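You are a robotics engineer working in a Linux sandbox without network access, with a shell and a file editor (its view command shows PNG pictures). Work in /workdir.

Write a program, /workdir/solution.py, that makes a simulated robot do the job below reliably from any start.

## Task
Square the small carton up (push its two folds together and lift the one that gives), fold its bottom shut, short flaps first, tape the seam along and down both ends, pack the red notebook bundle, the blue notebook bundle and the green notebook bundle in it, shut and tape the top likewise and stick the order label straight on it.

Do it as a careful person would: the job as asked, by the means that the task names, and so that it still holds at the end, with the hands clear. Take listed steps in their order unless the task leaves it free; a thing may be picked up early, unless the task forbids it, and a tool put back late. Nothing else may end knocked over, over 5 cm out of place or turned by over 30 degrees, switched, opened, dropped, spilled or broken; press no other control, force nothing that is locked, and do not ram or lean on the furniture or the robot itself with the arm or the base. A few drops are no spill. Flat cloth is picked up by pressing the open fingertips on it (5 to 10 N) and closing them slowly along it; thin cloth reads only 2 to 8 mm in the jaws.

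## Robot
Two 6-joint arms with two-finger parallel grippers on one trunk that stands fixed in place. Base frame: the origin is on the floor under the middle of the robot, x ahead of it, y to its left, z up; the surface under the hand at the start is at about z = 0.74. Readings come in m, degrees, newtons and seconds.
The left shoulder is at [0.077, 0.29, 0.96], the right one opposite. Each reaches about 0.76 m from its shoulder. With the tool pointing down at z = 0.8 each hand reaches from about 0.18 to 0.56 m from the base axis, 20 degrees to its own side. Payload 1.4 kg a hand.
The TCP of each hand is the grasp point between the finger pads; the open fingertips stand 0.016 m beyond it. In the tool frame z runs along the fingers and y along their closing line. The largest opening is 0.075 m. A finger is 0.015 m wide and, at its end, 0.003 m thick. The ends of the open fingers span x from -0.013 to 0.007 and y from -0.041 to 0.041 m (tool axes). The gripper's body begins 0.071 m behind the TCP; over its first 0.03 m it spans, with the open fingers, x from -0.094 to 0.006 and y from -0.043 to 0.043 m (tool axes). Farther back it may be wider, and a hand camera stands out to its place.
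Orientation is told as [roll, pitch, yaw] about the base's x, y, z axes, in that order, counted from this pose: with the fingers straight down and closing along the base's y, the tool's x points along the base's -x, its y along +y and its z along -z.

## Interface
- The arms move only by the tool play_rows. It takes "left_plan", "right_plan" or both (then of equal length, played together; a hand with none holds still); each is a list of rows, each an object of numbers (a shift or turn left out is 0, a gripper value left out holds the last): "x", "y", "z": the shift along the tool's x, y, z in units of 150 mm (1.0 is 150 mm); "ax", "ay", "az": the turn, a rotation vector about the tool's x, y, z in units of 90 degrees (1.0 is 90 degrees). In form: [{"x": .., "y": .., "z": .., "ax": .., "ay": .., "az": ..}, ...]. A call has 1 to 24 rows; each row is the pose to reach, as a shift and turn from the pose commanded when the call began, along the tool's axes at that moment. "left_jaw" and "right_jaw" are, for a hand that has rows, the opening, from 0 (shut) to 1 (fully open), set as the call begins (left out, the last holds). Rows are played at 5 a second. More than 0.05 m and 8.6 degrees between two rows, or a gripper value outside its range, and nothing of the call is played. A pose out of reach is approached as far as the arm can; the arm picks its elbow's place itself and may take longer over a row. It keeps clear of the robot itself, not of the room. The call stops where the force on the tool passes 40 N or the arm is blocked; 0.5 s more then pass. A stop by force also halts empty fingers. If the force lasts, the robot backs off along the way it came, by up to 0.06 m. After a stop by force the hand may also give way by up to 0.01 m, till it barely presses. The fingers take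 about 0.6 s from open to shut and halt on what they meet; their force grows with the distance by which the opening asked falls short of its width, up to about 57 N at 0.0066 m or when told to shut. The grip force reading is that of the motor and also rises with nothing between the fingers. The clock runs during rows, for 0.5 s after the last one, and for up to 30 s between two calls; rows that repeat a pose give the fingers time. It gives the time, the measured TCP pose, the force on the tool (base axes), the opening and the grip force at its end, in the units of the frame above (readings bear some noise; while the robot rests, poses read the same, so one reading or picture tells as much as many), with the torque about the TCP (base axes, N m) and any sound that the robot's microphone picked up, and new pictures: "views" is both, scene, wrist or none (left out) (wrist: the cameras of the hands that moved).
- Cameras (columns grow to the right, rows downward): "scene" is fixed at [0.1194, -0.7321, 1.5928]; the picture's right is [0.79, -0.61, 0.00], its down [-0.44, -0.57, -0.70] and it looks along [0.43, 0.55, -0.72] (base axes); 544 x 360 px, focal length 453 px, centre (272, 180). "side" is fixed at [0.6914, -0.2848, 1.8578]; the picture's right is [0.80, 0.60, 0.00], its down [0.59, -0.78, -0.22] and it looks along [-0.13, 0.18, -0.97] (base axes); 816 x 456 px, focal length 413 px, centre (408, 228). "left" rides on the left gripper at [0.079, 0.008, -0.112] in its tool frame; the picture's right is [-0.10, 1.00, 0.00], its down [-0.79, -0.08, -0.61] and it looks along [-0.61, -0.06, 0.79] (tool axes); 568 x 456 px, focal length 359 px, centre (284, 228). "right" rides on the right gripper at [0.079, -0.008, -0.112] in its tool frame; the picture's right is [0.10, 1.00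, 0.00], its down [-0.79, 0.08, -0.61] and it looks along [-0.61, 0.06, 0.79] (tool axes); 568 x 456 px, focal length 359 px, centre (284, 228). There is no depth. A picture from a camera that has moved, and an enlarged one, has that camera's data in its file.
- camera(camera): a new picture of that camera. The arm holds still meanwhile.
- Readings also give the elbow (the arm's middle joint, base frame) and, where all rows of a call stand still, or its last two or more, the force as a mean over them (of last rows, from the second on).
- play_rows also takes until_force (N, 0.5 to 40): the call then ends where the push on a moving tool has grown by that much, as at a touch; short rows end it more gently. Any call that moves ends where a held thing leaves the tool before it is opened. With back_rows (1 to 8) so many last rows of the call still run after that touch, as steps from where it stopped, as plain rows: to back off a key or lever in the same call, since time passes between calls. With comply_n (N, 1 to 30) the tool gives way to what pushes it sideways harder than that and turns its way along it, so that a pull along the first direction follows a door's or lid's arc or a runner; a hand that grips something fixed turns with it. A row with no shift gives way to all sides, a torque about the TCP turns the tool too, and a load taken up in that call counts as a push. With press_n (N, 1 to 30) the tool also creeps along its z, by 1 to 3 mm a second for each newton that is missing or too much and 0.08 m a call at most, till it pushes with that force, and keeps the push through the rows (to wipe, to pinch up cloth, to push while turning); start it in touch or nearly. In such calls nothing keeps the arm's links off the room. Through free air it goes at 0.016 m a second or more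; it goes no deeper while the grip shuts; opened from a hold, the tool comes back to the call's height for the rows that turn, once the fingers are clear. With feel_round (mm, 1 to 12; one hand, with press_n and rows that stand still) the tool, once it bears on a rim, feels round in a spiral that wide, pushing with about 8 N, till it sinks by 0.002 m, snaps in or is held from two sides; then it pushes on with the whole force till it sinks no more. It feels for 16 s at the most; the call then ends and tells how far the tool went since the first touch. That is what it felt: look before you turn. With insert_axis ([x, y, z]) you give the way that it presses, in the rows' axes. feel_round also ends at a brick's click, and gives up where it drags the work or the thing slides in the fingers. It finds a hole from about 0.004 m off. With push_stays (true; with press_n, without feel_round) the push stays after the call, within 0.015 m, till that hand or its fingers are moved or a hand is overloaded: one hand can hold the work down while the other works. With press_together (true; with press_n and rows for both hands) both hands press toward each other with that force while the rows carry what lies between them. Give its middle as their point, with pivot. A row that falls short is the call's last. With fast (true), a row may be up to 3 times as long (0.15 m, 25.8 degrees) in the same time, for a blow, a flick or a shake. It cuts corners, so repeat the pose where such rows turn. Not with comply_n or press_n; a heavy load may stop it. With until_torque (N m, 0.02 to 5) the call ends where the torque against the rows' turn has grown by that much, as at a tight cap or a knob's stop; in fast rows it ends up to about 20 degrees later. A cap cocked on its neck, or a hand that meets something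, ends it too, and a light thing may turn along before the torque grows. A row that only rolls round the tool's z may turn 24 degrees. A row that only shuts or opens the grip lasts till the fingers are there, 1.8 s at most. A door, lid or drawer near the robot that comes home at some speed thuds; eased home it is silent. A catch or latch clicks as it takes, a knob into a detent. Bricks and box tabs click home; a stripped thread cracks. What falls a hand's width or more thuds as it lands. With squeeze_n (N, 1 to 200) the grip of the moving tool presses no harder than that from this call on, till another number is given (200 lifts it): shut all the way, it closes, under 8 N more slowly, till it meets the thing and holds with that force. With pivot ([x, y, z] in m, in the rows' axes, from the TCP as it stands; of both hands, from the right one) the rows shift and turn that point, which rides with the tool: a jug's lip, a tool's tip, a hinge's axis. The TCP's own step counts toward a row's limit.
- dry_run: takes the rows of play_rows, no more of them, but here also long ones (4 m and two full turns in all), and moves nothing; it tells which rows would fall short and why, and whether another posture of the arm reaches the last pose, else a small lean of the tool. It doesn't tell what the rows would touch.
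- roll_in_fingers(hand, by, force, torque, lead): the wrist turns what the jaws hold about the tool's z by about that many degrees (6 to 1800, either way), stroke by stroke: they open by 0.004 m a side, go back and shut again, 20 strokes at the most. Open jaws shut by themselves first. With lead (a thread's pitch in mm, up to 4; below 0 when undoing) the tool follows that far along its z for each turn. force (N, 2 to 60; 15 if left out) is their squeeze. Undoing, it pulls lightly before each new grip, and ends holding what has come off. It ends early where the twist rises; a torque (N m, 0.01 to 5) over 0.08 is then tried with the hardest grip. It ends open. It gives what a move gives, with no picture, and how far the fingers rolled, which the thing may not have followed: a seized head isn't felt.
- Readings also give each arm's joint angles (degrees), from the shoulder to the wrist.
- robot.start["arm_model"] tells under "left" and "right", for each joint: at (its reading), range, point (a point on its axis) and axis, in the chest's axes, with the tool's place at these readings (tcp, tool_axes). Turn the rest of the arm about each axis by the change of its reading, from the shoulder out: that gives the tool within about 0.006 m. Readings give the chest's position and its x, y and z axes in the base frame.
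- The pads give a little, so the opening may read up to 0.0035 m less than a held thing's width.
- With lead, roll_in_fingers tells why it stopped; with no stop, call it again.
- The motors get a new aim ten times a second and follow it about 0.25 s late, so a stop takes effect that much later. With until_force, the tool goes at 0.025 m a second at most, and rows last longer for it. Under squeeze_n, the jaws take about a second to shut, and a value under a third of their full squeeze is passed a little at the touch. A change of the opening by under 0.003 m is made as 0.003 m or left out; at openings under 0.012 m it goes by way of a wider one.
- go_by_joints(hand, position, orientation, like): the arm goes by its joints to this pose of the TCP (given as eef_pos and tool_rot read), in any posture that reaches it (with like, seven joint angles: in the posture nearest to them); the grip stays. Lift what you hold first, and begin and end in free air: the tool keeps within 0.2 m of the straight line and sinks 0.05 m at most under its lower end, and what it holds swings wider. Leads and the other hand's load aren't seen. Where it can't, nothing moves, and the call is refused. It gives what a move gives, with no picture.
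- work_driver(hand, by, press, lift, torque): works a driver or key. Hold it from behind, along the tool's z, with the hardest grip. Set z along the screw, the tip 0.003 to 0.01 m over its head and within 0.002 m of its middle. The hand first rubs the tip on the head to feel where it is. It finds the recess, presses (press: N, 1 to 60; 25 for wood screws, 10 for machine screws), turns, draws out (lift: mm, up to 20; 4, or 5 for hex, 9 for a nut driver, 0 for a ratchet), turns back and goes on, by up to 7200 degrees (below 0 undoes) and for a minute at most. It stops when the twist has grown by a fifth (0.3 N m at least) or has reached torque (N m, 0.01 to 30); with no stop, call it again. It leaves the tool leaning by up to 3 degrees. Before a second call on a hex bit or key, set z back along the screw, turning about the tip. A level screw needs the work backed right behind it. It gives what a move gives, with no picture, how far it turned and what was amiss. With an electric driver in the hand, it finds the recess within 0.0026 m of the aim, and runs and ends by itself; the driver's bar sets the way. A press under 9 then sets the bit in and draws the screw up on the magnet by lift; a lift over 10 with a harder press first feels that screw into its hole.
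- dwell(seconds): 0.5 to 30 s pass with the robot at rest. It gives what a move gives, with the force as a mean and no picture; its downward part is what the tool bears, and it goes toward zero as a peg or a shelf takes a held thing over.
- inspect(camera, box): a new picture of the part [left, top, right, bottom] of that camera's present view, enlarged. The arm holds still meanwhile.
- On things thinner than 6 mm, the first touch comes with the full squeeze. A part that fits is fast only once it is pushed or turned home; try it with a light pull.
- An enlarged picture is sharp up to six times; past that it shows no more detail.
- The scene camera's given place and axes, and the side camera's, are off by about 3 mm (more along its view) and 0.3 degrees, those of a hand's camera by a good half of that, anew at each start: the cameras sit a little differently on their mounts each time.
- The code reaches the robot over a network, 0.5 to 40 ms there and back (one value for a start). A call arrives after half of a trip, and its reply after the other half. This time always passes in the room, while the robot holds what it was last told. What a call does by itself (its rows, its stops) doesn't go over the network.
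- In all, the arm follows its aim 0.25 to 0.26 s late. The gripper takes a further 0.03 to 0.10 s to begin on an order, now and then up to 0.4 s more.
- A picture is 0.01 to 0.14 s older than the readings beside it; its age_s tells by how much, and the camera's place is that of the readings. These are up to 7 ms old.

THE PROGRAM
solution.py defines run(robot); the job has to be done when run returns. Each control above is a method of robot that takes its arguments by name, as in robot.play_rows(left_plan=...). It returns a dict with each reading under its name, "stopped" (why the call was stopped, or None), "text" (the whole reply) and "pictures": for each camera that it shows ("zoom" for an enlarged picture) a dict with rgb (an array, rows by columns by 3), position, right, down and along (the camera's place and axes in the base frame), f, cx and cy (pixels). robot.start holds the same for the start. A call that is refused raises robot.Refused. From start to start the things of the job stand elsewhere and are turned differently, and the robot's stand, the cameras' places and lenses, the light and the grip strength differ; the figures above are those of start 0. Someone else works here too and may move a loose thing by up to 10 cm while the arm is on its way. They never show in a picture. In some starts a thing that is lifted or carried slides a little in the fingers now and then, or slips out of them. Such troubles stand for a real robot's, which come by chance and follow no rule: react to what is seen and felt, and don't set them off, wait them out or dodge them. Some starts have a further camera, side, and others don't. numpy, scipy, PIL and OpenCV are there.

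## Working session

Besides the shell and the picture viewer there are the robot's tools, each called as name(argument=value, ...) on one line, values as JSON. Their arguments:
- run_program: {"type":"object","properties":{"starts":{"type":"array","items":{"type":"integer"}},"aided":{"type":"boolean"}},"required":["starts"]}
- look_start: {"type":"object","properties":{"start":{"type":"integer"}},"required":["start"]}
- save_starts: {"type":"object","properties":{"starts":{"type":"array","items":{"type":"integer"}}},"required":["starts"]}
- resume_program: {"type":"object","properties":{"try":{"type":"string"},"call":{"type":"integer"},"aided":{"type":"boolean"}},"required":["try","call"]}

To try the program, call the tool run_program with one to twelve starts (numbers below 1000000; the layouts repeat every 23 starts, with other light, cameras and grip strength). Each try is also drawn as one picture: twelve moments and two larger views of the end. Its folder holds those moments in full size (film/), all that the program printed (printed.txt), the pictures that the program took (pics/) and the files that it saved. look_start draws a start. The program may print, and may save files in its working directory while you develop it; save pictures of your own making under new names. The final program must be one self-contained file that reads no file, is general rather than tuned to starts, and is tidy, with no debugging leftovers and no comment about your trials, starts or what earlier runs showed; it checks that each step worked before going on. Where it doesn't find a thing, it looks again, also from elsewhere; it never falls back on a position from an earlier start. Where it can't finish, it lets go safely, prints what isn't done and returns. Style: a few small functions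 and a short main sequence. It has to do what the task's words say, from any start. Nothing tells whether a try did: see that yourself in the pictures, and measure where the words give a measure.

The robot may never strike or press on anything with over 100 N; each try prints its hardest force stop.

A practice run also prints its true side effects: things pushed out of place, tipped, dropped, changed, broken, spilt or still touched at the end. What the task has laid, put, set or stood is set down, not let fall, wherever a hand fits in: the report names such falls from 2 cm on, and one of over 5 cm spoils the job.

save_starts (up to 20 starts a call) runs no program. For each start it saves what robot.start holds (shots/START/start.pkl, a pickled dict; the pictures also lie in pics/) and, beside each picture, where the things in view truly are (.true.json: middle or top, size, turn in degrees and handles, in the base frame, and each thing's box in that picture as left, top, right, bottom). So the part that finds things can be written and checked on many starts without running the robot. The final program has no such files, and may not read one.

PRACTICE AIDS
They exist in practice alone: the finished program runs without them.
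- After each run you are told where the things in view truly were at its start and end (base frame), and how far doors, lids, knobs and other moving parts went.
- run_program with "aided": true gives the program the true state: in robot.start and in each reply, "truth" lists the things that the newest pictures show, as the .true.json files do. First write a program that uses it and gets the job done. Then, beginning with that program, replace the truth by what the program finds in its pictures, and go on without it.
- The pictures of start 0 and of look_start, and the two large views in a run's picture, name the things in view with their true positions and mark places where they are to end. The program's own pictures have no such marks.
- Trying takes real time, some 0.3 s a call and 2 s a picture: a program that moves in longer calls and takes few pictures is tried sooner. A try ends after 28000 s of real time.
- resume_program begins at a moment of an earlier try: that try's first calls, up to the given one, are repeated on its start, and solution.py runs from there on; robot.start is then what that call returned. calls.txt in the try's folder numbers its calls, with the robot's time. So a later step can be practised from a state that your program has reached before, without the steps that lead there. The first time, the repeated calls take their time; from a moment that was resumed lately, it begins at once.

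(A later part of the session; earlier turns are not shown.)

```bash
cd /workdir && cat src/6_carton.py src/7_shut.py
```

```text
# ---------------------------------------------------------------- making up the carton

LYING = rot(Y, -90)
OPEN, SPRUNG, SHUT = (0, 0, 0, 0), (50, 90, 50, 90), (90, 90, 90, 90)
Stance = namedtuple("Stance", "upper lower lying", defaults=(False,))


def view_from_side(job, name, target, aside):
    """A hand's view of a target from its own side."""
    place = np.array([0.27 if name == "left" else 0.24, min(target[1] + SIDE[name] * aside, 0.2), 1.17])
    return job.eyes.look(name, place, target)


def carton_views(job, middle, aside=0.3):
    return [view_from_side(job, name, middle, aside) for name in SIDE] + job.eyes.enlarged(middle, 0.26)


def fit_carton(views, guess, stance):
    """The carton's place and skew, near the guess; and how sure that is."""
    def middle(x, y, yaw, skew):
        return on_table(x, y, yaw) @ (Pose(HALF_WIDTH * cos(skew) * Z, LYING) if stance.lying else
                                      Pose((HALF_HEIGHT + FLAP * cos(stance.lower)) * Z))

    def shape(*values):
        return middle(*values).at(carton_plates(values[3], stance.upper, stance.lower))

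    guesses = [*guess.p[:2], guess.yaw, 0] + block(*[(-0.08, -0.04, 0, 0.04, 0.08)] * 2, (-15, 0, 15), (0,))
    masks = [ndimage.binary_fill_holes(view.shows(CARD)) for view in views]
    values, sureness = fit_shape(views, masks, shape, guesses, (0.01, 0.01, 4, 4))
    for _ in range(2 if stance.upper == OPEN else 0):
        filled = [mask | (view.covered([middle(*values).at(MOUTH)]) > 0) for view, mask in zip(views, masks)]
        values, sureness = fit_shape(views, filled, shape, [values], (0.004, 0.004, 2, 2))
    return values, sureness


def find_carton(job, guess, *stances):
    """Finds the carton in one of these stances, or as it last stood. False if it is in none of them."""
    for aside in (0.3, 0.22):
        job.views = carton_views(job, guess.p + 0.09 * Z, aside)
        fits = [(*fit_carton(job.views, guess, stance), stance) for stance in stances or [job.stance]]
        values, sureness, stance = max(fits, key=lambda fit: fit[1])
        guess = on_table(*values[:3])
        if sureness > 0.8:
            job.carton, job.skew, job.stance = guess, values[3], stance
            return True
    return False


def expect_carton(job, guess, *stances):
    if not find_carton(job, guess, *stances):
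        raise Failed("the carton does not stand as it should")


def squeezing(left, right, force, down=0.0):
    """Aims with which the two fingertips push toward each other."""
    line = unit(right.p - left.p)
    return left.pushing(force * line - down * Z), right.pushing(-force * line - down * Z)


def span(hands):
    return norm(hands.left.now.p - hands.right.now.p)


def touch_folds(job, left, right, force, gap=0.004):
    """Brings both hands down on the table beside the flat carton and squeezes it.

    The gap between the right hand's fingers sets how high its leading fingertip meets the fold.
    """
    hands, along = job.hands, job.flat.R[:, 1]
    hands.swing("left", left.shifted(0.13 * Z), left_jaw=0)
    hands.swing("right", right.shifted(0.13 * Z), right_jaw=gap)
    hands.go(left.shifted(0.02 * Z), right.shifted(0.02 * Z))
    left, right = (aim.shifted(-0.003 * Z).pushing(-1.5 * Z) for aim in (left, right))
    hands.both([(left, right), (left.shifted(-0.015 * along), right.shifted(0.03 * along))], step=0.006)
    left, right = Pose(hands.left.now.p, left.R), Pose(hands.right.now.p, right.R)
    hands.go(*squeezing(left, right, force, down=1))
    return left, right


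def leave_folds(job, left, right):
    job.hands.both([(left.shifted([0, 0.015, up]), right.shifted([0, -0.015, up])) for up in (0, 0.13)])


def find_flat(job):
    for aside in (0.3, 0.22):
        place, sureness = fit_flat(carton_views(job, job.flat.p, aside))
        job.flat = on_table(*place)
        if sureness > SURE:
            return job.flat
    raise Failed("the flat carton is not to be seen")


def slide_flat(job, goal):
    """Slides the flat carton to the goal by its two folded edges."""
    def easiest(name, x):
        aims = [Pose(job.flat.at([x, SIDE[name] * 0.207, 0]), pointing(-SIDE[name] * roll, pitch, job.flat.yaw / 2 + yaw))
                for roll, yaw, pitch in product((30, 20), (0, 20, -20), (0, -15, -30))]
        return min(((awkwardness(job, name, aim), aim) for aim in aims), key=lambda choice: choice[0])

    choices = min(([easiest(name, x) for name in SIDE] for x in (-0.02, -0.09)), key=lambda pair: pair[0][0] + pair[1][0])
    left, right = touch_folds(job, choices[0][1], choices[1][1], 4)
    log('slide', span(job.hands), [c[0] for c in choices])
    left = goal @ Pose(job.flat.local(left.p), pointing(-30))
    right = goal @ Pose(job.flat.local(right.p), pointing(30))
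    job.hands.go(*squeezing(left, right, 4), step=0.012)
    log('slid', span(job.hands))
    leave_folds(job, left, right)
    job.flat = goal


def open_up(job, gap):
    """Pushes the folds together and lifts the one that gives.

    Tells how much farther apart the fingertips are than the folds; nothing if the carton stayed flat.
    """
    hands, flat = job.hands, job.flat
    left, right = touch_folds(job, flat @ Pose(np.array([-0.015, 0.207, 0]), pointing(-32, 0, 15)),
                              flat @ Pose(np.array([-0.015, -0.213, 0]), pointing(45, 0, -20)), 6, gap)
    shut = span(hands)
    for force, lift in ((8, 0.035), (12, 0.035), (16, 0.04), (12, 0.08)):
        hands.go(*squeezing(left, right.shifted(flat.R @ [0, 3.3 * lift ** 2, lift]), force), step=0.006)
        log(force, span(hands) - shut)
    if 0.008 < shut - span(hands) < 0.04:
        return shut - 0.382
    hands.go(*squeezing(left, right, 5), step=0.01)
    leave_folds(job, left, right)


def bend_past_square(job, place, slack):
    """Goes on pushing the folds together, on the way to that place, so that the carton springs back to square."""
    hands, height = job.hands, job.hands.left.aim.p[2] - TABLE

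    def opened(where, angle, force, lift=0.0, roll=52):
        tipped = where @ Pose(np.array([-0.015, -0.11, height + lift]), rot(X, 0.75 * max(0, angle - 100)))
        left, right = tipped.at([(0, 0.22, 0), (0, -0.16 * cos(angle), 0.16 * sin(angle))])
        return squeezing(Pose(left, where.R @ pointing(-roll, 0, 15)),
                         Pose(right + slack * unit(right - left), where.R @ pointing(45, 0, -20)), force)

    start = job.flat @ Pose(0.08 * Y)
    hands.both([opened(start, 45, 8, roll=32), opened(start.toward(place, 0.3), 65, 5, 0.008, roll=32),
                opened(place, 85, 3, 0.008), opened(place, 100, 2)], step=0.012)
    hands.both([opened(place, 120, 2), opened(place, 135, 2), opened(place, 135, 5)], step=0.01, wait=15)
    log('135')
    hands.both([opened(place, 120, 2), opened(place, 100, 1), opened(place, 85, 0)], step=0.01)
    log('85')
    hands.go(*(arm.aim @ Pose(-0.04 * Z) for arm in (hands.left, hands.right)), step=0.01)
    hands.go(hands.left.aim.shifted([0, 0.03, 0.2]), hands.right.aim.shifted([0, -0.03, 0.06]))


def roll_carton(job, edge, goal, axle, turn, pitches):
    """Holds the end walls between two fingertips and tips the carton about an edge, which goes to the goal meanwhile.

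    axle: where the fingertips hold it, from the edge; pitches: those of the hands at the start and at the end.
    """
    hands = job.hands

    def held(t, force, gap=0.004, lift=0.0, down=0.0):
        base = edge.toward(goal, min(1, t / 0.7))
        middle = base @ Pose(rot(Y, turn * t) @ axle + lift * Z)
        pitch = np.interp(t, (0, 0.72), pitches)
        return squeezing(Pose(middle.at((HALF_LENGTH + gap) * Y), pointing(-35, pitch, base.yaw)),
                         Pose(middle.at((-HALF_LENGTH - gap) * Y), pointing(35, pitch, min(base.yaw, 10))), force, down)

    for name, aim in zip(SIDE, held(0, 0, 0.07, 0.25 - axle[2])):
        hands.swing(name, aim, **{name + "_jaw": 0})
    hands.both([held(0, 0, 0.06, 0.04), held(0, 0, 0.025)])
    hands.settle(*SIDE)
    hands.both([held(0, 0), held(0, 5)], step=0.008)
    log('axle', span(hands))
    hands.both([held(t, 5, lift=0.01 + 0.02 * t) for t in np.linspace(0.05, 0.72, 8)], step=0.012)
    log('65')
    hands.both([held(t, 5, down=2) for t in np.linspace(0.72, 1, 6)], step=0.012)
    log('90')
    hands.both([held(1, 0), held(1, 0, 0.03)], step=0.008)
    hands.both([held(1, 0, 0.06, 0.03), held(1, 0, 0.07, 0.25 - (rot(Y, turn) @ axle)[2])])


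def carry_by_flaps(job, goal):
    """Takes the carton by its two short flaps and sets it down square at the goal."""
    hands, height = job.hands, job.lid.p[2] - TABLE + 0.05

    def held(place, lift, skew=0.0):
        return [place @ Pose(np.array([0, side * (HALF_LENGTH - 0.004), height + lift]), pointing(0, -38, skew))
                for side in SIDE.values()]

    for name, aim in zip(SIDE, held(job.carton, 0.06, job.skew)):
        hands.swing(name, aim, **{name + "_jaw": 0.06})
    hands.go(*held(job.carton, 0, job.skew), step=0.015)
    hands.settle(*SIDE)
    hands.go(*held(job.carton, 0, job.skew), left_jaw=0, right_jaw=0, wait=3)
    log('flaps', hands.left.width, hands.right.width)
    hands.both([held(job.carton, 0.012), held(goal, 0.012)], step=0.015)
    hands.settle(*SIDE)
    hands.go(*held(goal, -0.002), step=0.005)
    log('down')
    hands.go(*held(goal, -0.002), left_jaw=0.04, right_jaw=0.04, wait=2)
    hands.go(*held(goal, 0.06))
    expect_carton(job, goal)


def work_place(job, x, y, yaw=0.0, inset=0.095):
    """A place in front of the robot, moved ahead if it is less than the inset from the table's edge."""
    return on_table(max(x, job.near_edge + inset), y, yaw)


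def turn_carton(job, goal):
    """Slides the carton to the goal, with its end walls between two fingertips."""
    hands, start = job.hands, job.carton

    def held(t, force=0.0, gap=0.004, rise=0.0):
        place = start.toward(goal, t).shifted((job.lid.p[2] - TABLE - 0.028 + rise) * Z)
        return squeezing(place @ Pose((HALF_LENGTH + gap) * Y, pointing(-32, -18)),
                         place @ Pose(-(HALF_LENGTH + gap) * Y, pointing(29, -22 - 0.6 * place.yaw)), force)

    for name, aim in zip(SIDE, held(0, 0, 0.04, 0.11)):
        hands.swing(name, aim, **{name + "_jaw": 0})
    hands.go(*held(0, 0, 0.025))
    hands.settle(*SIDE)
    hands.both([held(0)] + [held(t, 5 if job.bundles else 10) for t in np.linspace(0, 1, 9)], step=0.01)
    log('turned')
    hands.both([held(1), held(1, 0, 0.025), held(1, 0, 0.04, 0.11)], step=0.015)
    expect_carton(job, goal)


def move_carton(job, goal):
    for _ in range(3):
        if job.carton.steps_to(goal, 0.025, 6) < 1:
            return
        turn_carton(job, goal)
    if job.carton.steps_to(goal, 0.05, 12) > 1:
        raise Failed("the carton would not slide")


def square_up(job):
    place = work_place(job, 0.385, -0.22, inset=0.05)
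    if job.flat.p[1] > place.p[1] - 0.03:
        move_gun(job, gun_stand(job))
    for _ in range(4):
        if find_flat(job).steps_to(place, 0.03, 8) < 1:
            break
        slide_flat(job, place)
    else:
        raise Failed("the flat carton would not slide")
    move_gun(job, gun_stand(job))
    mark('slid')
    open_flat(job)


def open_flat(job):
    place = work_place(job, 0.43, -0.24)
    for gap in (0.008, 0.005, 0.009, 0.0065, 0):
        find_flat(job)
        slack = open_up(job, gap)
        if slack is not None:
            bend_past_square(job, place, slack)
            if find_carton(job, place, Stance(OPEN, 0, lying=True)):
                return
    raise Failed("the carton would not open")


def tip_over(job, stance, place, edges, axle, pitches):
    """Tips the carton into that stance at that place; edges: how far ahead of its middle it turns, before and after."""
    for _ in range(3):
        roll_carton(job, job.carton @ Pose(edges[0] * X), place @ Pose(edges[1] * X), np.array(axle), 90 * np.sign(edges[0]), pitches)
        expect_carton(job, place, stance, job.stance)
        if job.stance == stance:
            return
    raise Failed("the carton would not tip over")


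def stand_upside_down(job):
    tip_over(job, Stance(OPEN, 0), work_place(job, 0.385, -0.12), (HALF_HEIGHT + FLAP, -HALF_WIDTH), (-0.17, 0, 0.092), (-68, 4))
    carry_by_flaps(job, work_place(job, 0.38, -0.05))


# ---------------------------------------------------------------- shutting the flaps

SHORT_HINGE, LONG_HINGE = 0.107, 0.08


def from_end(side, tilt, twist=0):
    """The axes of a hand that reaches in over an end of the carton, with its jaws closing across the seam."""
    return rot(Y, twist) @ axes(-cos(tilt) * Z - side * sin(tilt) * Y, side * Y)


def on_flap(hinge, outward, angle, R, force, reach=0.06):
    """The aim that pushes on the outside of a flap, which is folded in by that angle."""
    face, to_tip = sin(angle) * Z + cos(angle) * outward, cos(angle) * Z - sin(angle) * outward
    return Pose(hinge + reach * to_tip + 0.005 * face, R, -force * face)


def fold_short_flaps(job, lid, fold):
    def folded(angle, force):
        return [lid @ on_flap(side * SHORT_HINGE * Y - 0.004 * Z, side * Y, angle, from_end(side, 45), force)
                for side in SIDE.values()]

    for name, aim in zip(SIDE, folded(-40, 0)):
        job.hands.swing(name, aim.shifted(0.05 * Z), **{name + "_jaw": 0})
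    job.hands.go(*folded(-20, 0), step=0.015)
    job.hands.settle(*SIDE)
    job.hands.both([folded(0, 0)] + [folded(angle, 3) for angle in np.linspace(10, fold, 8)], step=0.01)
    log('short')
    job.hands.go(*(aim.shifted(0.1 * Z) for aim in folded(80, 0)))


def straddling(lid, twist, opening, inward, beside=0.008, height=0.0, force=0.0, tilt=55):
    """The aims at which each hand has one finger on a short flap and the other behind the back flap."""
    finger = np.array([0.078 - beside, 0, height]) + rot(Y, twist) @ X * opening / 2
    return [lid @ Pose(finger + side * (SHORT_HINGE - inward) * Y, from_end(side, tilt, twist), -force * Z) for side in SIDE.values()]


def pinching(lid, twist, opening, inward, force):
    """The aim at which the right hand has the back flap's end between its fingers."""
    return straddling(lid, twist, opening, inward, height=0.003, force=force, tilt=78)[1]


def trap_short_flaps(job, lid):
    """Holds the short flaps down and tips the back flap over them; the right hand keeps it there."""
    hands = job.hands
    hands.go(*straddling(lid, -25, WIDE, 0.045, 0.03, 0.085, tilt=45), left_jaw=WIDE, right_jaw=WIDE, wait=1)
    hands.both([straddling(lid, -25, WIDE, 0.04, 0.02, 0.05), straddling(lid, -25, WIDE, 0.045, 0.02, -0.003, 4),
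                straddling(lid, -35, WIDE, 0.045, 0.014, 0, 6)], step=0.012)
    log('down')
    for twist, opening, inward in ((-40, 0.05, 0.04), (-50, 0.03, 0.035), (-55, 0.01, 0.03)):
        hands.go(*straddling(lid, twist, opening, inward, force=7), step=0.005, left_jaw=opening, right_jaw=opening, wait=1)
    log('trap')
    hands.go(right=pinching(lid, -55, 0.01, 0.02, 4))
    log('tilt')
    hands.go(right=pinching(lid, -55, 0.004, 0.02, 4), right_jaw=0, wait=1)
    log('pinch', hands.right.width)
    hands.go(left=straddling(lid, -52, 0.03, 0.03, 0.014, force=2)[0], left_jaw=0.03, wait=1)
    log('open')
    hands.go(left=straddling(lid, -52, 0.03, 0.028, 0.034, 0.008)[0], step=0.012)
    log('up')
    hands.go(straddling(lid, -52, 0.03, -0.04, 0.034, 0.008)[0], hands.right.aim.pushing(lid.R @ [0, -1.5, -4]), step=0.015)
    log('out')


def fold_long_flaps(job, lid):
    """While the right hand holds the back flap, the left one presses the front flap down; then the back flap follows."""
    hands = job.hands

    def front(x, z, ahead=0.0, down=0.0, y=-0.01):
        return (lid @ Pose(np.array([x, y, z]), from_end(1, 30, -35), ahead * X - down * Z),
                pinching(lid, -55, 0.004, 0.02, 0).pushing(-ahead * lid.R[:, 0]))

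    def back(angle, force=0.0, y=-0.04):
        return lid @ on_flap(LONG_HINGE * X + y * Y, X, angle, from_end(-1, 52), force, np.interp(angle, (50, 90), (0.068, 0.055)))

    hands.both([front(0, 0.1, y=0.16), front(-0.115, 0.11), front(-0.115, 0.065)], left_jaw=0)
    log('before')
    hands.both([front(-0.07, 0.067, 2), front(-0.035, 0.065, 3, 2), front(-0.005, 0.048, 2.5, 3),
                front(-0.008, 0.025, 1, 4, 0.01), front(-0.025, 0, 0, 10, 0.03)], step=0.01)
    log('front')
    hands.go(right=pinching(lid, -50, 0.03, 0.02, 2), right_jaw=0.03, wait=1)
    hands.go(right=pinching(lid, -45, 0.03, -0.04, 0), step=0.015)
    log('out')
    hands.go(right=[back(0, y=-0.14), back(0)], right_jaw=0)
    hands.go(right=[back(angle, 4) for angle in (20, 35, 50, 65, 78)] + [back(90, 10)], step=0.008, wait=15)
    log('shut')
    hands.both([(front(-0.03, 0.04, y=0.03)[0], back(65)), (front(-0.06, 0.07, y=0.03)[0], back(30))])
    hands.go(hands.left.aim.shifted(0.06 * Z), hands.right.aim.shifted(0.06 * Z))


def shut_flaps(job):
    """Folds the upper flaps, the short ones first. The long ones spring half way back till they are taped."""
    for _ in range(2):
        fold_short_flaps(job, job.lid, 93 if job.stance.lower else 112)
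        trap_short_flaps(job, job.lid)
        fold_long_flaps(job, job.lid)
        expect_carton(job, job.carton, *(job.stance._replace(upper=flaps) for flaps in (SPRUNG, (0, 50, 0, 50))))
        if job.stance.upper == SPRUNG:
            return
    raise Failed("the flaps would not stay folded")
```

```bash
cd /workdir && grep -h "NOTE" runs/08[0-7]*/log.txt runs/07*/log.txt | sed -E 's/NOTE [0-9]+ //; s/[0-9.]+/N/g' | sort | uniq -c | sort -rn | head -20; grep -c "out of reach" runs/08[0-7]*/log.txt | grep -v ":0"; cat dev/harness.py | cut -c1-260
```

```text
     82   heard snap None
     60   heard snap, rip None
     59   right hand out of reach, row N (row N: the arm would meet the robot's body; short by N m and N degrees) None
     16   heard rip, snap, rip None
     11   heard snap
      5   stopped in row N (right the held thing left the tool; the commanded pose is now the measured one stopped in row N (right hand): the held thing left the tool; the commanded pose is now the measured one
      5   stopped in row N (right  the held thing left the tool; the commanded pose is now the measured one stopped in row N (right hand): the held thing left the tool; the commanded pose is now the measured one
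      4   the right upper arm leant on something, up to N N 
      4   stopped in row N (left h the held thing left the tool; the commanded pose is now the measured one stopped in row N (left hand): the held thing left the tool; the commanded pose is now the measured one
      3   the left forearm leant on something, up to N N 
      3   right hand out of reach, row N (row N: the arm is stretched; short by N m and N degrees) None
      3   right hand out of reach, row N (row N: the arm can't take that pose from this posture; short by N m and N degrees) None
      3   left hand out of reach, approached as far as the arm can row N (row N: the arm can't take that pose from this posture; short by N m and N degrees)
      3   left hand out of reach,  row N (row N: the arm can't take that pose from this posture; short by N m and N degrees) None
      3   heard thud stopped in row N (right hand): the held thing left the tool; the commanded pose is now the measured one
      3   heard thud None
      3   heard rip, snap, rip, snap, rip None
      2   right hand out of reach, approached as far as the arm can row N (row N: the arm would meet the robot's body; short by N m and N degrees)
      2   right hand out of reach, approached as far as the arm can row N (row N: the arm would meet the other arm; short by N m and N degrees)
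      1   stopped in row N (right the force on the tool passed its limit at N N (the readings are from after the stop); the commanded pose is now the measured one stopped in row N (right hand): the force on the tool passed its limit at N N (the readings are from after the stop); the commanded pose is now the measured one
runs/080_start129/log.txt:1
runs/084_start118/log.txt:1
runs/084_start120/log.txt:2
runs/084_start125/log.txt:1
runs/084_start127/log.txt:1
runs/084_start129/log.txt:1
runs/087_start131/log.txt:60
runs/087_start133/log.txt:1

# ======== dev harness ========
import pickle, glob, os, sys, traceback
np.set_printoptions(precision=3, suppress=True, linewidth=170)
class Tap:
    """passes calls on, keeps the last reply and the truth"""
    def __init__(s, robot): s.r = robot; s.start = robot.start; s.Refused = robot.Refused; s.last = robot.start; s.truth = {}; s.eat(robot.start)
    def eat(s, r):
        s.last = r; s.fresh = r.get('truth') or []; s.time = r.get('time', vars(s).get('time', 0))
        for t in s.fresh: s.truth[t['name']] = t
        if 'time' in r: vars(s).setdefault('hist', []).append((s.time, [f.name for f in traceback.extract_stack() if 'solution' in f.filename][2:-2], s.fresh, {k: v for k, v in r.items() if k.startswith(('left_', 'right_', 'heard'))}))
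        for k in r:
            if 'reach' in k or 'leant' in k or (k == 'heard' and set(str(r[k])) - set('rip, ')) or 'stopped in' in k: print('  NOTE %.0f' % s.time, k[:24], str(r[k])[:150], r.get('stopped'))
    def __getattr__(s, k):
        def call(**kw): r = getattr(s.r, k)(**kw); s.eat(r); return r
        return call
    def __reduce__(s): return (str, ('robot',))
def hinges(T): return ' '.join(''.join(w[0] if w != 'back' else 'k' for w in t['name'].split()[2:]) + '=%d' % t['now'] for t in sorted(T, key=lambda t: t['name']) if 'now' in t and abs(t['now']) > 2.9 and 'right wall' not in t['name'] and 'back wall' not in t[
def tr(name): return TAP.truth.get(name)
def true_carton():
    T = {t['name']: t for t in TAP.fresh}
    for a, b in (('small carton left wall', 'small carton right wall'), ('small carton', 'small carton back wall')):
        if a in T and b in T: return (np.array(T[a]['centre']) + T[b]['centre']) / 2
def now(tag='', hands=''):
    t = next((t for t in TAP.fresh if t['name'] == 'small carton'), None)
    print(tag, hinges(TAP.fresh), true_carton(), t and (t['yaw'] + 90, t['tilt']), *['%s %s e%s F%s' % (h[0], JOB.hands[h].now.p, ((JOB.hands[h].now.p - JOB.hands[h].aim.p) * 1e3).round(), JOB.hands[h].force.round()) for h in SIDE if h[0] in hands])
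def snap(P, rad=.2, cam='side'):
    v = JOB.eyes.view(cam, JOB.eyes.fixed[cam]); m, k = v.pixels(np.array(P)), v.f * rad / norm(P - v.pose.p)
    TAP.inspect(camera=cam, box=np.clip([m - k, m + k], 0, v.light.shape[::-1]).astype(int).ravel().tolist())
def run(robot):
    global TAP, JOB
    TAP = Tap(robot)
    if RESUME:
        JOB = loadjob(RESUME); JOB.hands.robot = JOB.eyes.robot = TAP
    else: JOB = Job(TAP)
    out = sys.stdout; real = type(robot).__name__ != 'Fake'
    if real: sys.stdout = open('log.txt', 'w', buffering=1)
    try: body(JOB)
    except Exception as e:
        for f in {out, sys.stdout}: print('FAILED', repr(e), [f.name for f in traceback.extract_tb(e.__traceback__)][2:], traceback.extract_tb(e.__traceback__)[-1].lineno, file=f)
    mark('end'); sys.stdout = out
    if real: pickle.dump(TAP.hist, open('hist.pkl', 'wb'))
def steps(job, first=0, last=99):
    for k, (step, _) in list(enumerate(STEPS))[first:last + 1]: print('==', k, step.__name__, '%.0f' % TAP.time); mark(str(k)); step(job)
def freeze(o):
    if isinstance(o, (Pose, Stance)): return {'__c': type(o).__name__, 'v': tuple(o)}
    if isinstance(o, (Tap, View)): return None
    if type(o).__name__ in ('Job', 'Hands', 'Eyes', 'Arm', 'View'): return {'__c': type(o).__name__, 'v': {k: freeze(v) for k, v in vars(o).items() if not (k == 'hands' and type(o).__name__ == 'Eyes')}}
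    if isinstance(o, dict): return {k: freeze(v) for k, v in o.items()}
    return type(o)(map(freeze, o)) if type(o) in (list, tuple) else o
def thaw(o):
    if isinstance(o, dict) and '__c' in o:
        if o['__c'] in ('Pose', 'Stance'): return globals()[o['__c']](*o['v'])
        x = object.__new__(globals()[o['__c']]); vars(x).update(thaw(o['v'])); return x
    if isinstance(o, dict): return {k: thaw(v) for k, v in o.items()}
    return type(o)(map(thaw, o)) if type(o) in (list, tuple) else o
def mark(name):
    thaw(pickle.loads(pickle.dumps(freeze(JOB))))
    if type(TAP.r).__name__ != 'Fake' and not os.path.exists('state_%s.pkl' % name): pickle.dump((TAP.time, freeze(JOB)), open('state_%s.pkl' % name, 'wb'))
def loadjob(f):
    job = thaw(pickle.load(open(f, 'rb'))[1]); job.eyes.hands = job.hands; return job
# --
def log(*a): now(' '.join('%.4g' % x if isinstance(x, float) else str(x) for x in a), os.environ.get('HANDS', 'lr'))
def spy(name, tell):
    f = globals()[name]
    def g(*a, **k): r = f(*a, **k); print(' ', name, '%.0fs' % TAP.time, *tell(r, *a)); return r
    globals()[name] = g
Arm.adrift = False
def pp(P): return '(%.3f %.3f %.1f)' % (*P.p[:2], P.yaw)
spy('seek', lambda r, *a: (a[2], pp(r)))
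spy('sight_gun', lambda r, *a: ('%.2f' % r[1],))
spy('fit_carton', lambda r, *a: (r[0], '%.2f' % r[1]))
spy('fit_flat', lambda r, *a: r)
spy('calibrate', lambda r, *a: r)
spy('find_carton', lambda r, *a: (pp(JOB.carton), 'skew %.1f' % JOB.skew, r, 'true', true_carton(), [t['yaw'] + 90 for t in TAP.fresh if t['name'] == 'small carton'], hinges(TAP.fresh)))
def obstacles(job): return {k: v for k, v in dict(feeder=(job.label, FEEDER), gun=(job.gun, GUN_ROLL), **{c: (p, BUNDLE) for c, p in job.bundles.items()}).items() if v[0] is not None}
def true_gun(G):
    t = tr('red tape gun')
    def mk(x): return Pose(G.p + x[:3], rot(x[3:], 57.3) @ G.R)
    def res(x):
        P = mk(x); a = P.R[:, 0]
        return np.r_[(P.at([-.137, .06, 0]) - t['centre']) * 1e3, (P.at([-.23, .0435, 0]) - t['handles'][0]) * 1e3, np.degrees(np.arccos(P.R[2, 2])) - t['tilt'], 57 * (a[1] * cos(t['yaw']) - a[0] * sin(t['yaw'])), x[3:] * 30]
    return mk(least_squares(res, np.zeros(6)).x)
def true_frame():
    T = {t['name']: t for t in TAP.fresh}; c = true_carton()
    if c is None: return None
    if 'small carton left wall' in T and 'small carton right wall' in T: y = unit(np.subtract(T['small carton left wall']['centre'], T['small carton right wall']['centre']))
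    else: y = rot(Z, T['small carton']['yaw']) @ X
    y = y * np.sign(y[1]); x = unit(np.cross(y, Z)); return Pose(c + .058 * np.cross(x, y), np.column_stack([x, y, np.cross(x, y)]))
def true_lid(lid):
    F = true_frame(); return F and 'true %.0f %.1f' % (1e3 * lid.local(F.p)[0], F.yaw - lid.yaw)
def gunrep(tag, lid, pic=False):
    arm = JOB.hands.right; G = arm.now._replace(R=arm.now.R @ gun_grip(.19, 20, 180).R.T)
    if pic: snap(G.p, .12, pic)
    T = true_gun(G @ Pose(-GUN_ROLLER)) @ Pose(GUN_ROLLER) if any(t['name'] == 'red tape gun' for t in TAP.fresh) else G; c = true_carton()
    print(tag, 'aim', (lid.local(arm.aim.p) * 1e3).round(), 'read', (lid.local(G.p) * 1e3).round(), 'true', (lid.local(T.p) * 1e3).round(), 'n', (T.R[:, 2] @ lid.R).round(2), 'lean %.0f' % np.degrees(np.arctan2(T.R[2, 1], -T.R[2, 0])), 'c', c is not None and (
def tgun(t):
    def mk(x,R): return Pose(np.array(t['centre'])+x[:3],rot(x[3:],57.3)@R)@Pose(-np.array([-.137,.06,0]))
    def res(x,R):
        P=mk(x,R); a=P.R[:,0]; h=abs(P.R[2])@[.307,.125,.058]
        return np.r_[x[:3]*1e3,(P.at([-.23,.0435,0])-t['handles'][0])*1e3,np.degrees(np.arccos(np.clip(P.R[2,2],-1,1)))-t['tilt'],57*(a[1]*cos(t['yaw'])-a[0]*sin(t['yaw'])),(h-np.ptp(t['foot_top_z']))*500 if 'foot_top_z' in t else 0,1e3*min(0,P.at(GUN_ROLL)[:,
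    S=[(least_squares(res,np.r_[0,0,0,.01,.01,.01],args=(R,),x_scale=[.001]*3+[.1]*3),R) for R in [rot(Z,t['yaw'])@rot(Y,np.degrees(np.arcsin(unit(np.subtract(t['handles'][0],t['centre']))[2])))@rot(X,a*np.clip(t['tilt'],3,177)) for a in (1,-1)]]
    s,R=min(S,key=lambda s:s[0].cost); return mk(s.x,R)
def gunlog(tag):
    JOB.eyes.take('right'); TAP.camera(camera='scene'); t = tr('red tape gun'); G = tgun(t); arm = JOB.hands.right
    print(tag, 'tcp in gun', (G.local(arm.tool(arm.q).p) * 1e3).round(), 'x', G.R[:, 0].round(2), 'z', G.R[:, 2].round(2), 'nose', G.at(GUN_ROLLER), 'w', arm.width, 'e', ((arm.now.p - arm.aim.p) * 1e3).round(), JOB.hands.heard); JOB.hands.heard = ''
def drop_gun(job, f):
    hands, arm = job.hands, job.hands.right; lid = job.lid
    take_gun(job, job.gun @ TAPING_GRIP); arm.carry(FINGERTIP + TAPING_GRIP.local(GUN_ROLLER), arm.weight, arm.weight_at)
    W = gun_way(job, lid) + [rolling(lid, -END - 0.02, -0.058, 2)]
    if f > 6: W = W[:-1] + [rolling(lid, END + 0.05, 0.04, 15), rolling(lid, 0.05, 0.05, 10), rolling(lid @ Pose(-0.1 * X), -END - 0.035, 0.04, 8)][::-1]
    hands.go(right=W[:int(f) + 1] + [W[int(f)].toward(W[int(f) + 1], f % 1)])
    arm.weight = 0; hands.grip('right', WIDE); arm.carry(); raise Slipped()
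SQ = 7
def gunerr(r, *a):
    if not tr('red tape gun'): return ()
    G = tgun(tr('red tape gun')); return 'true mid', G.at(GUN_MIDDLE), '%.0f' % G.yaw, G.R[2].round(2), 'tail err', ((r.at(GUN_TAIL) - G.at(GUN_TAIL)) * 1e3).round(), '%.0f deg' % norm(rotvec(r.R.T @ G.R))
spy('find_gun', gunerr)
```

```bash
cd /workdir && cat dev/b.py dev/final.py dev/ed.py; cat dev/fake2.py | cut -c1-220
```

```text
"""b.py [run mark] < body : writes the dev solution.py and runs the kinematic stand-in (env START, V, NOFAKE)"""
import sys,glob,pickle,os,subprocess
res=None; st=os.environ.get('START','2')
if len(sys.argv)>1:
    d=glob.glob('/workdir/runs/'+sys.argv[1]+('*' if '_' not in sys.argv[1] else ''))[0]; st=d.split('start')[1]; res=d+'/state_%s.pkl'%(sys.argv[2] if len(sys.argv)>2 else 'end')
    t=pickle.load(open(res,'rb'))[0]; L=[l.split() for l in open(d+'/calls.txt') if l[0].isdigit()]
    print('resume',os.path.basename(d),[l[0] for l in L if float(l[1])<=t+.15][-1])
src=''.join(open(f).read() for f in sorted(glob.glob('/workdir/src/*.py')))
open('/workdir/solution.py','w').write(src+open('/workdir/dev/harness.py').read()+'RESUME = %r\n'%res+sys.stdin.read())
if not os.environ.get('NOFAKE'): subprocess.run(['python3','/workdir/dev/fake2.py',str(int(st)%23)])
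"""writes the final solution.py: the sources without development calls"""
import glob,re
src=''.join(open(f).read() for f in sorted(glob.glob('/workdir/src/*.py')))
src=re.sub(r'^ +(log|mark|gunrep|gunlog)\(.*\n','',src,flags=re.M)
src=re.sub(r'^ +self\.heard .*\n','',src,flags=re.M)
compile(src,'s','exec'); open('/workdir/solution.py','w').write(src); print(src.count('\n'),'lines')
def sub(f,a,b):
    import glob; f=glob.glob('/workdir/src/%s_*.py'%f)[0] if str(f).isdigit() else '/workdir/'+f
    s=open(f).read(); assert s.count(a)==1,(f,a,s.count(a)); open(f,'w').write(s.replace(a,b))
def put(text):
    """replaces top-level functions/classes of the same name"""
    import glob,re
    for blk in re.split(r'\n\n\n(?=def |class )',text.strip('\n')):
        name=re.match(r'(?:def|class) (\w+)',blk).group(1); hit=0
        for f in glob.glob('/workdir/src/*.py'):
            s=open(f).read(); m=re.search(r'^(?:def|class) %s\b.*?(?=\n\n\n|\n?\Z)'%name,s,re.S|re.M)
            if m: open(f,'w').write(s[:m.start()]+blk+s[m.end():]); hit=1; last=(f,blk)
        if not hit:
            s=open(last[0]).read(); open(last[0],'w').write(s.replace(last[1],last[1]+'\n\n\n'+blk)); last=(last[0],blk)
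def drop(*names):
    import glob,re
    for f in glob.glob('/workdir/src/*.py'):
        s=open(f).read()
        for name in names: s=re.sub(r'\n\n\n(?:def|class) %s\b.*?(?=\n\n\n|\n?\Z)'%name,'',s,flags=re.S)
        open(f,'w').write(s)
"""kinematic stand-in for the dev solution.py: fake2.py start..."""
import sys,os,io,contextlib,traceback; sys.path.insert(0,'/workdir/dev')
import lib, numpy as np
S={'__name__':'sol'}; exec(compile(open('/workdir/solution.py').read(),'/workdir/solution.py','exec'),S)
globals().update({k:v for k,v in S.items() if k!='__name__'})
import base
def edges(parts): return np.vstack([((p[:,None]*t+p[None]*(1-t)).reshape(-1,3)) for p in parts for t in (0,.25,.5)])
class Fake:
    class Refused(Exception): pass
    def __init__(s,n):
        s.n=n; s.start=lib.start(n); s.start['truth']=lib.truths(n); s.a={h:Arm(h,s.start) for h in SIDE}; s.q={h:s.a[h].q for h in SIDE}; s.c={h:s.a[h].reading for h in SIDE}; s.w={h:.075 for h in SIDE}; s.t=0; s.warn={
        if RESUME:
            j=loadjob(RESUME); s.q={h:j.hands[h].told_q for h in SIDE}; s.c={h:j.hands[h].told for h in SIDE}; s.w={h:j.hands[h].width for h in SIDE}; s.a={h:j.hands[h] for h in SIDE}
        s.shown=dict(s.q)
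    def note(s,kind,v,extra=''):
        k=(kind,'>'.join(f.name for f in traceback.extract_stack() if 'solution' in f.filename and f.name not in ('run','body','go','play','both','<genexpr>','call','<listcomp>','swing','steps','despite_slips','carry_ove
        ln=[f.lineno for f in traceback.extract_stack() if 'solution' in f.filename and f.name==k[1].split('>')[-1]]
        if k not in s.warn or v>s.warn[k][0]: s.warn[k]=(v,ln,extra)
    def rep(s):
        r={k:v for k,v in s.start.items() if k!='arm_model'}; r['time']=s.t; r['stopped']=None; r['text']=''
        for h in SIDE:
            c=s.a[h].tool(s.shown[h]); r[h+'_eef_pos']=list(c.p); r[h+'_tool_rot']=list(base.to_rpy(c.R)); r[h+'_joint angles']=list(np.insert(s.shown[h],2,0)); r[h+'_width']=s.w[h]
        r['pictures']=dict(r['pictures'],zoom=r['pictures']['scene']); return r
    def play_rows(s,**kw):
        for h in SIDE:
            c0=s.c[h]
            if h+'_jaw' in kw: assert h+'_plan' in kw and 0<=kw[h+'_jaw']<=1; s.w[h]=kw[h+'_jaw']*0.075
            for w in kw.get(h+'_plan',[]):
                c=c0@Pose(np.array([w[k] for k in 'xyz'])*0.15,rot(np.array([w['a'+k] for k in 'xyz']),90)); assert c.steps_to(s.c[h],.05,8.6)<1,'row too long'; s.c[h]=c
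        s.t+=.5+.2*len(kw.get('left_plan') or kw['right_plan']); return s.rep()
    def camera(s,**k): return s.rep()
    inspect=dwell=camera
play=Hands.play
def checked(self,orders,options):
    F=self.robot.r; job=S['JOB']
    for rows in zip(*orders.values()):
        q={h:self[h].aim_q for h in SIDE}
        for arm,o in zip(orders,rows):
            q[arm.name]=o[1]; F.shown[arm.name]=o[1]-arm.error-arm.flex(o[1],o[0].push); a=norm(rotvec(arm.tool(o[1]).R.T@o[0].R))
            if a>4: F.note('relaxed '+arm.name,a,o[1].round())
            a=abs(o[1]-arm.error+arm.lead(o[1],o[0].push)-np.clip(o[1]-arm.error+arm.lead(o[1],o[0].push),*arm.limits.T)).max()
            if a>2: F.note('clipped '+arm.name,a,o[1].round())
        B={}
        for h in SIDE:
            k=type('K',(),{'chain':lambda _,q,a=self[h]:(lambda t,p,x:(t.p,t.R,p,x))(*a.chain(q))})(); w=options.get(h+'_jaw',F.w[h]/.075)*.075; B[h]=base.arm_balls(k,q[h],w)
            if self[h] in orders:
                g=base.box_gap(B[h],base.BODY).min()
                if g<.012: F.note('body '+h,-g*1e3)
                H=self[h].tool(q[h]).at(np.vstack([outline(p) for p in hand_parts(w)])); g=min(outside(H,block((0,.125),(y-.06,y+.06),(.89,1.0))).min() for y in (.3,-.3))
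                if g<.015: F.note('armbase '+h,-g*1e3)
                g=(B[h][:,2]-B[h][:,3]).min()-.74
                if g<-.011: F.note('table '+h,-g*1e3)
                if (B[h][:,1]+B[h][:,3]).max()>.5: F.note('shelf',(B[h][:,1]+B[h][:,3]).max())
                for nm,(P,C) in (S['obstacles'](job) if 'obstacles' in S else {}).items():
                    g=(outside(P.local(B[h][:,:3]),C)-B[h][:,3]).min()
                    if g<.004 and not (self[h].weight or {'pick','set_down'}&{f.name for f in traceback.extract_stack()}): F.note(nm+' '+h,-g*1e3)
        stack={f.name for f in traceback.extract_stack()}
        if norm(self.right.point)>.1:
            G=self.right.tool(q['right'])@Pose(FINGERTIP)@gun_grip(.19,20,180).inverse(); GB=np.c_[G.at(S['GUNB'][:,:3]),S['GUNB'][:,3]]
            g=base.ball_gap(GB,B['left'])
            if g<.015: F.note('gun left',-g*1e3)
            g=base.box_gap(GB,base.BODY).min()
            if g<.015: F.note('gun body',-g*1e3)
            g=G.at(np.vstack([GUN_ROLL,block((-0.06, 0.013), (-0.013, 0.035), (-0.029, 0.029)),GUN_HANDLE]))[:,2].min()-.74
            if g<.02: F.note('gun table',-g*1e3)
            if {'swing','bring_gun','lay_gun_down'}&stack: B['right']=np.vstack([B['right'],GB])
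        if {'swing','bring_gun','lay_gun_down'}&stack and job.carton is not None and 'SHAPE' in S:
            for arm in orders:
                b=B[arm.name]; g=(outside(job.carton.local(b[:,:3]),S['SHAPE'])-b[:,3]).min()
                if g<.012: F.note('carton '+arm.name,-g*1e3)
        g=base.ball_gap(B['left'],B['right'])
        if g<.012: F.note('arms',-g*1e3)
    return play(self,orders,options)
Hands.play=checked
if os.path.exists('/workdir/dev/stubs.py'): exec(open('/workdir/dev/stubs.py').read(),S)
for n in sys.argv[1:]:
    F=Fake(int(n)); out=io.StringIO()
    try:
        with contextlib.redirect_stdout(out): S['run'](F)
    except Exception as e: print('CRASH',repr(e),[(f.lineno,f.line[:80]) for f in traceback.extract_tb(e.__traceback__)][-3:])
    print('fake',n,'t=%.0f'%F.t,*[l for l in out.getvalue().split('\n') if os.environ.get('V') or 'FAILED' in l],sep='\n' if os.environ.get('V') else ' ')
    for k,v in F.warn.items(): print('   ',*k,'%.3g'%v[0],*v[1:])
```

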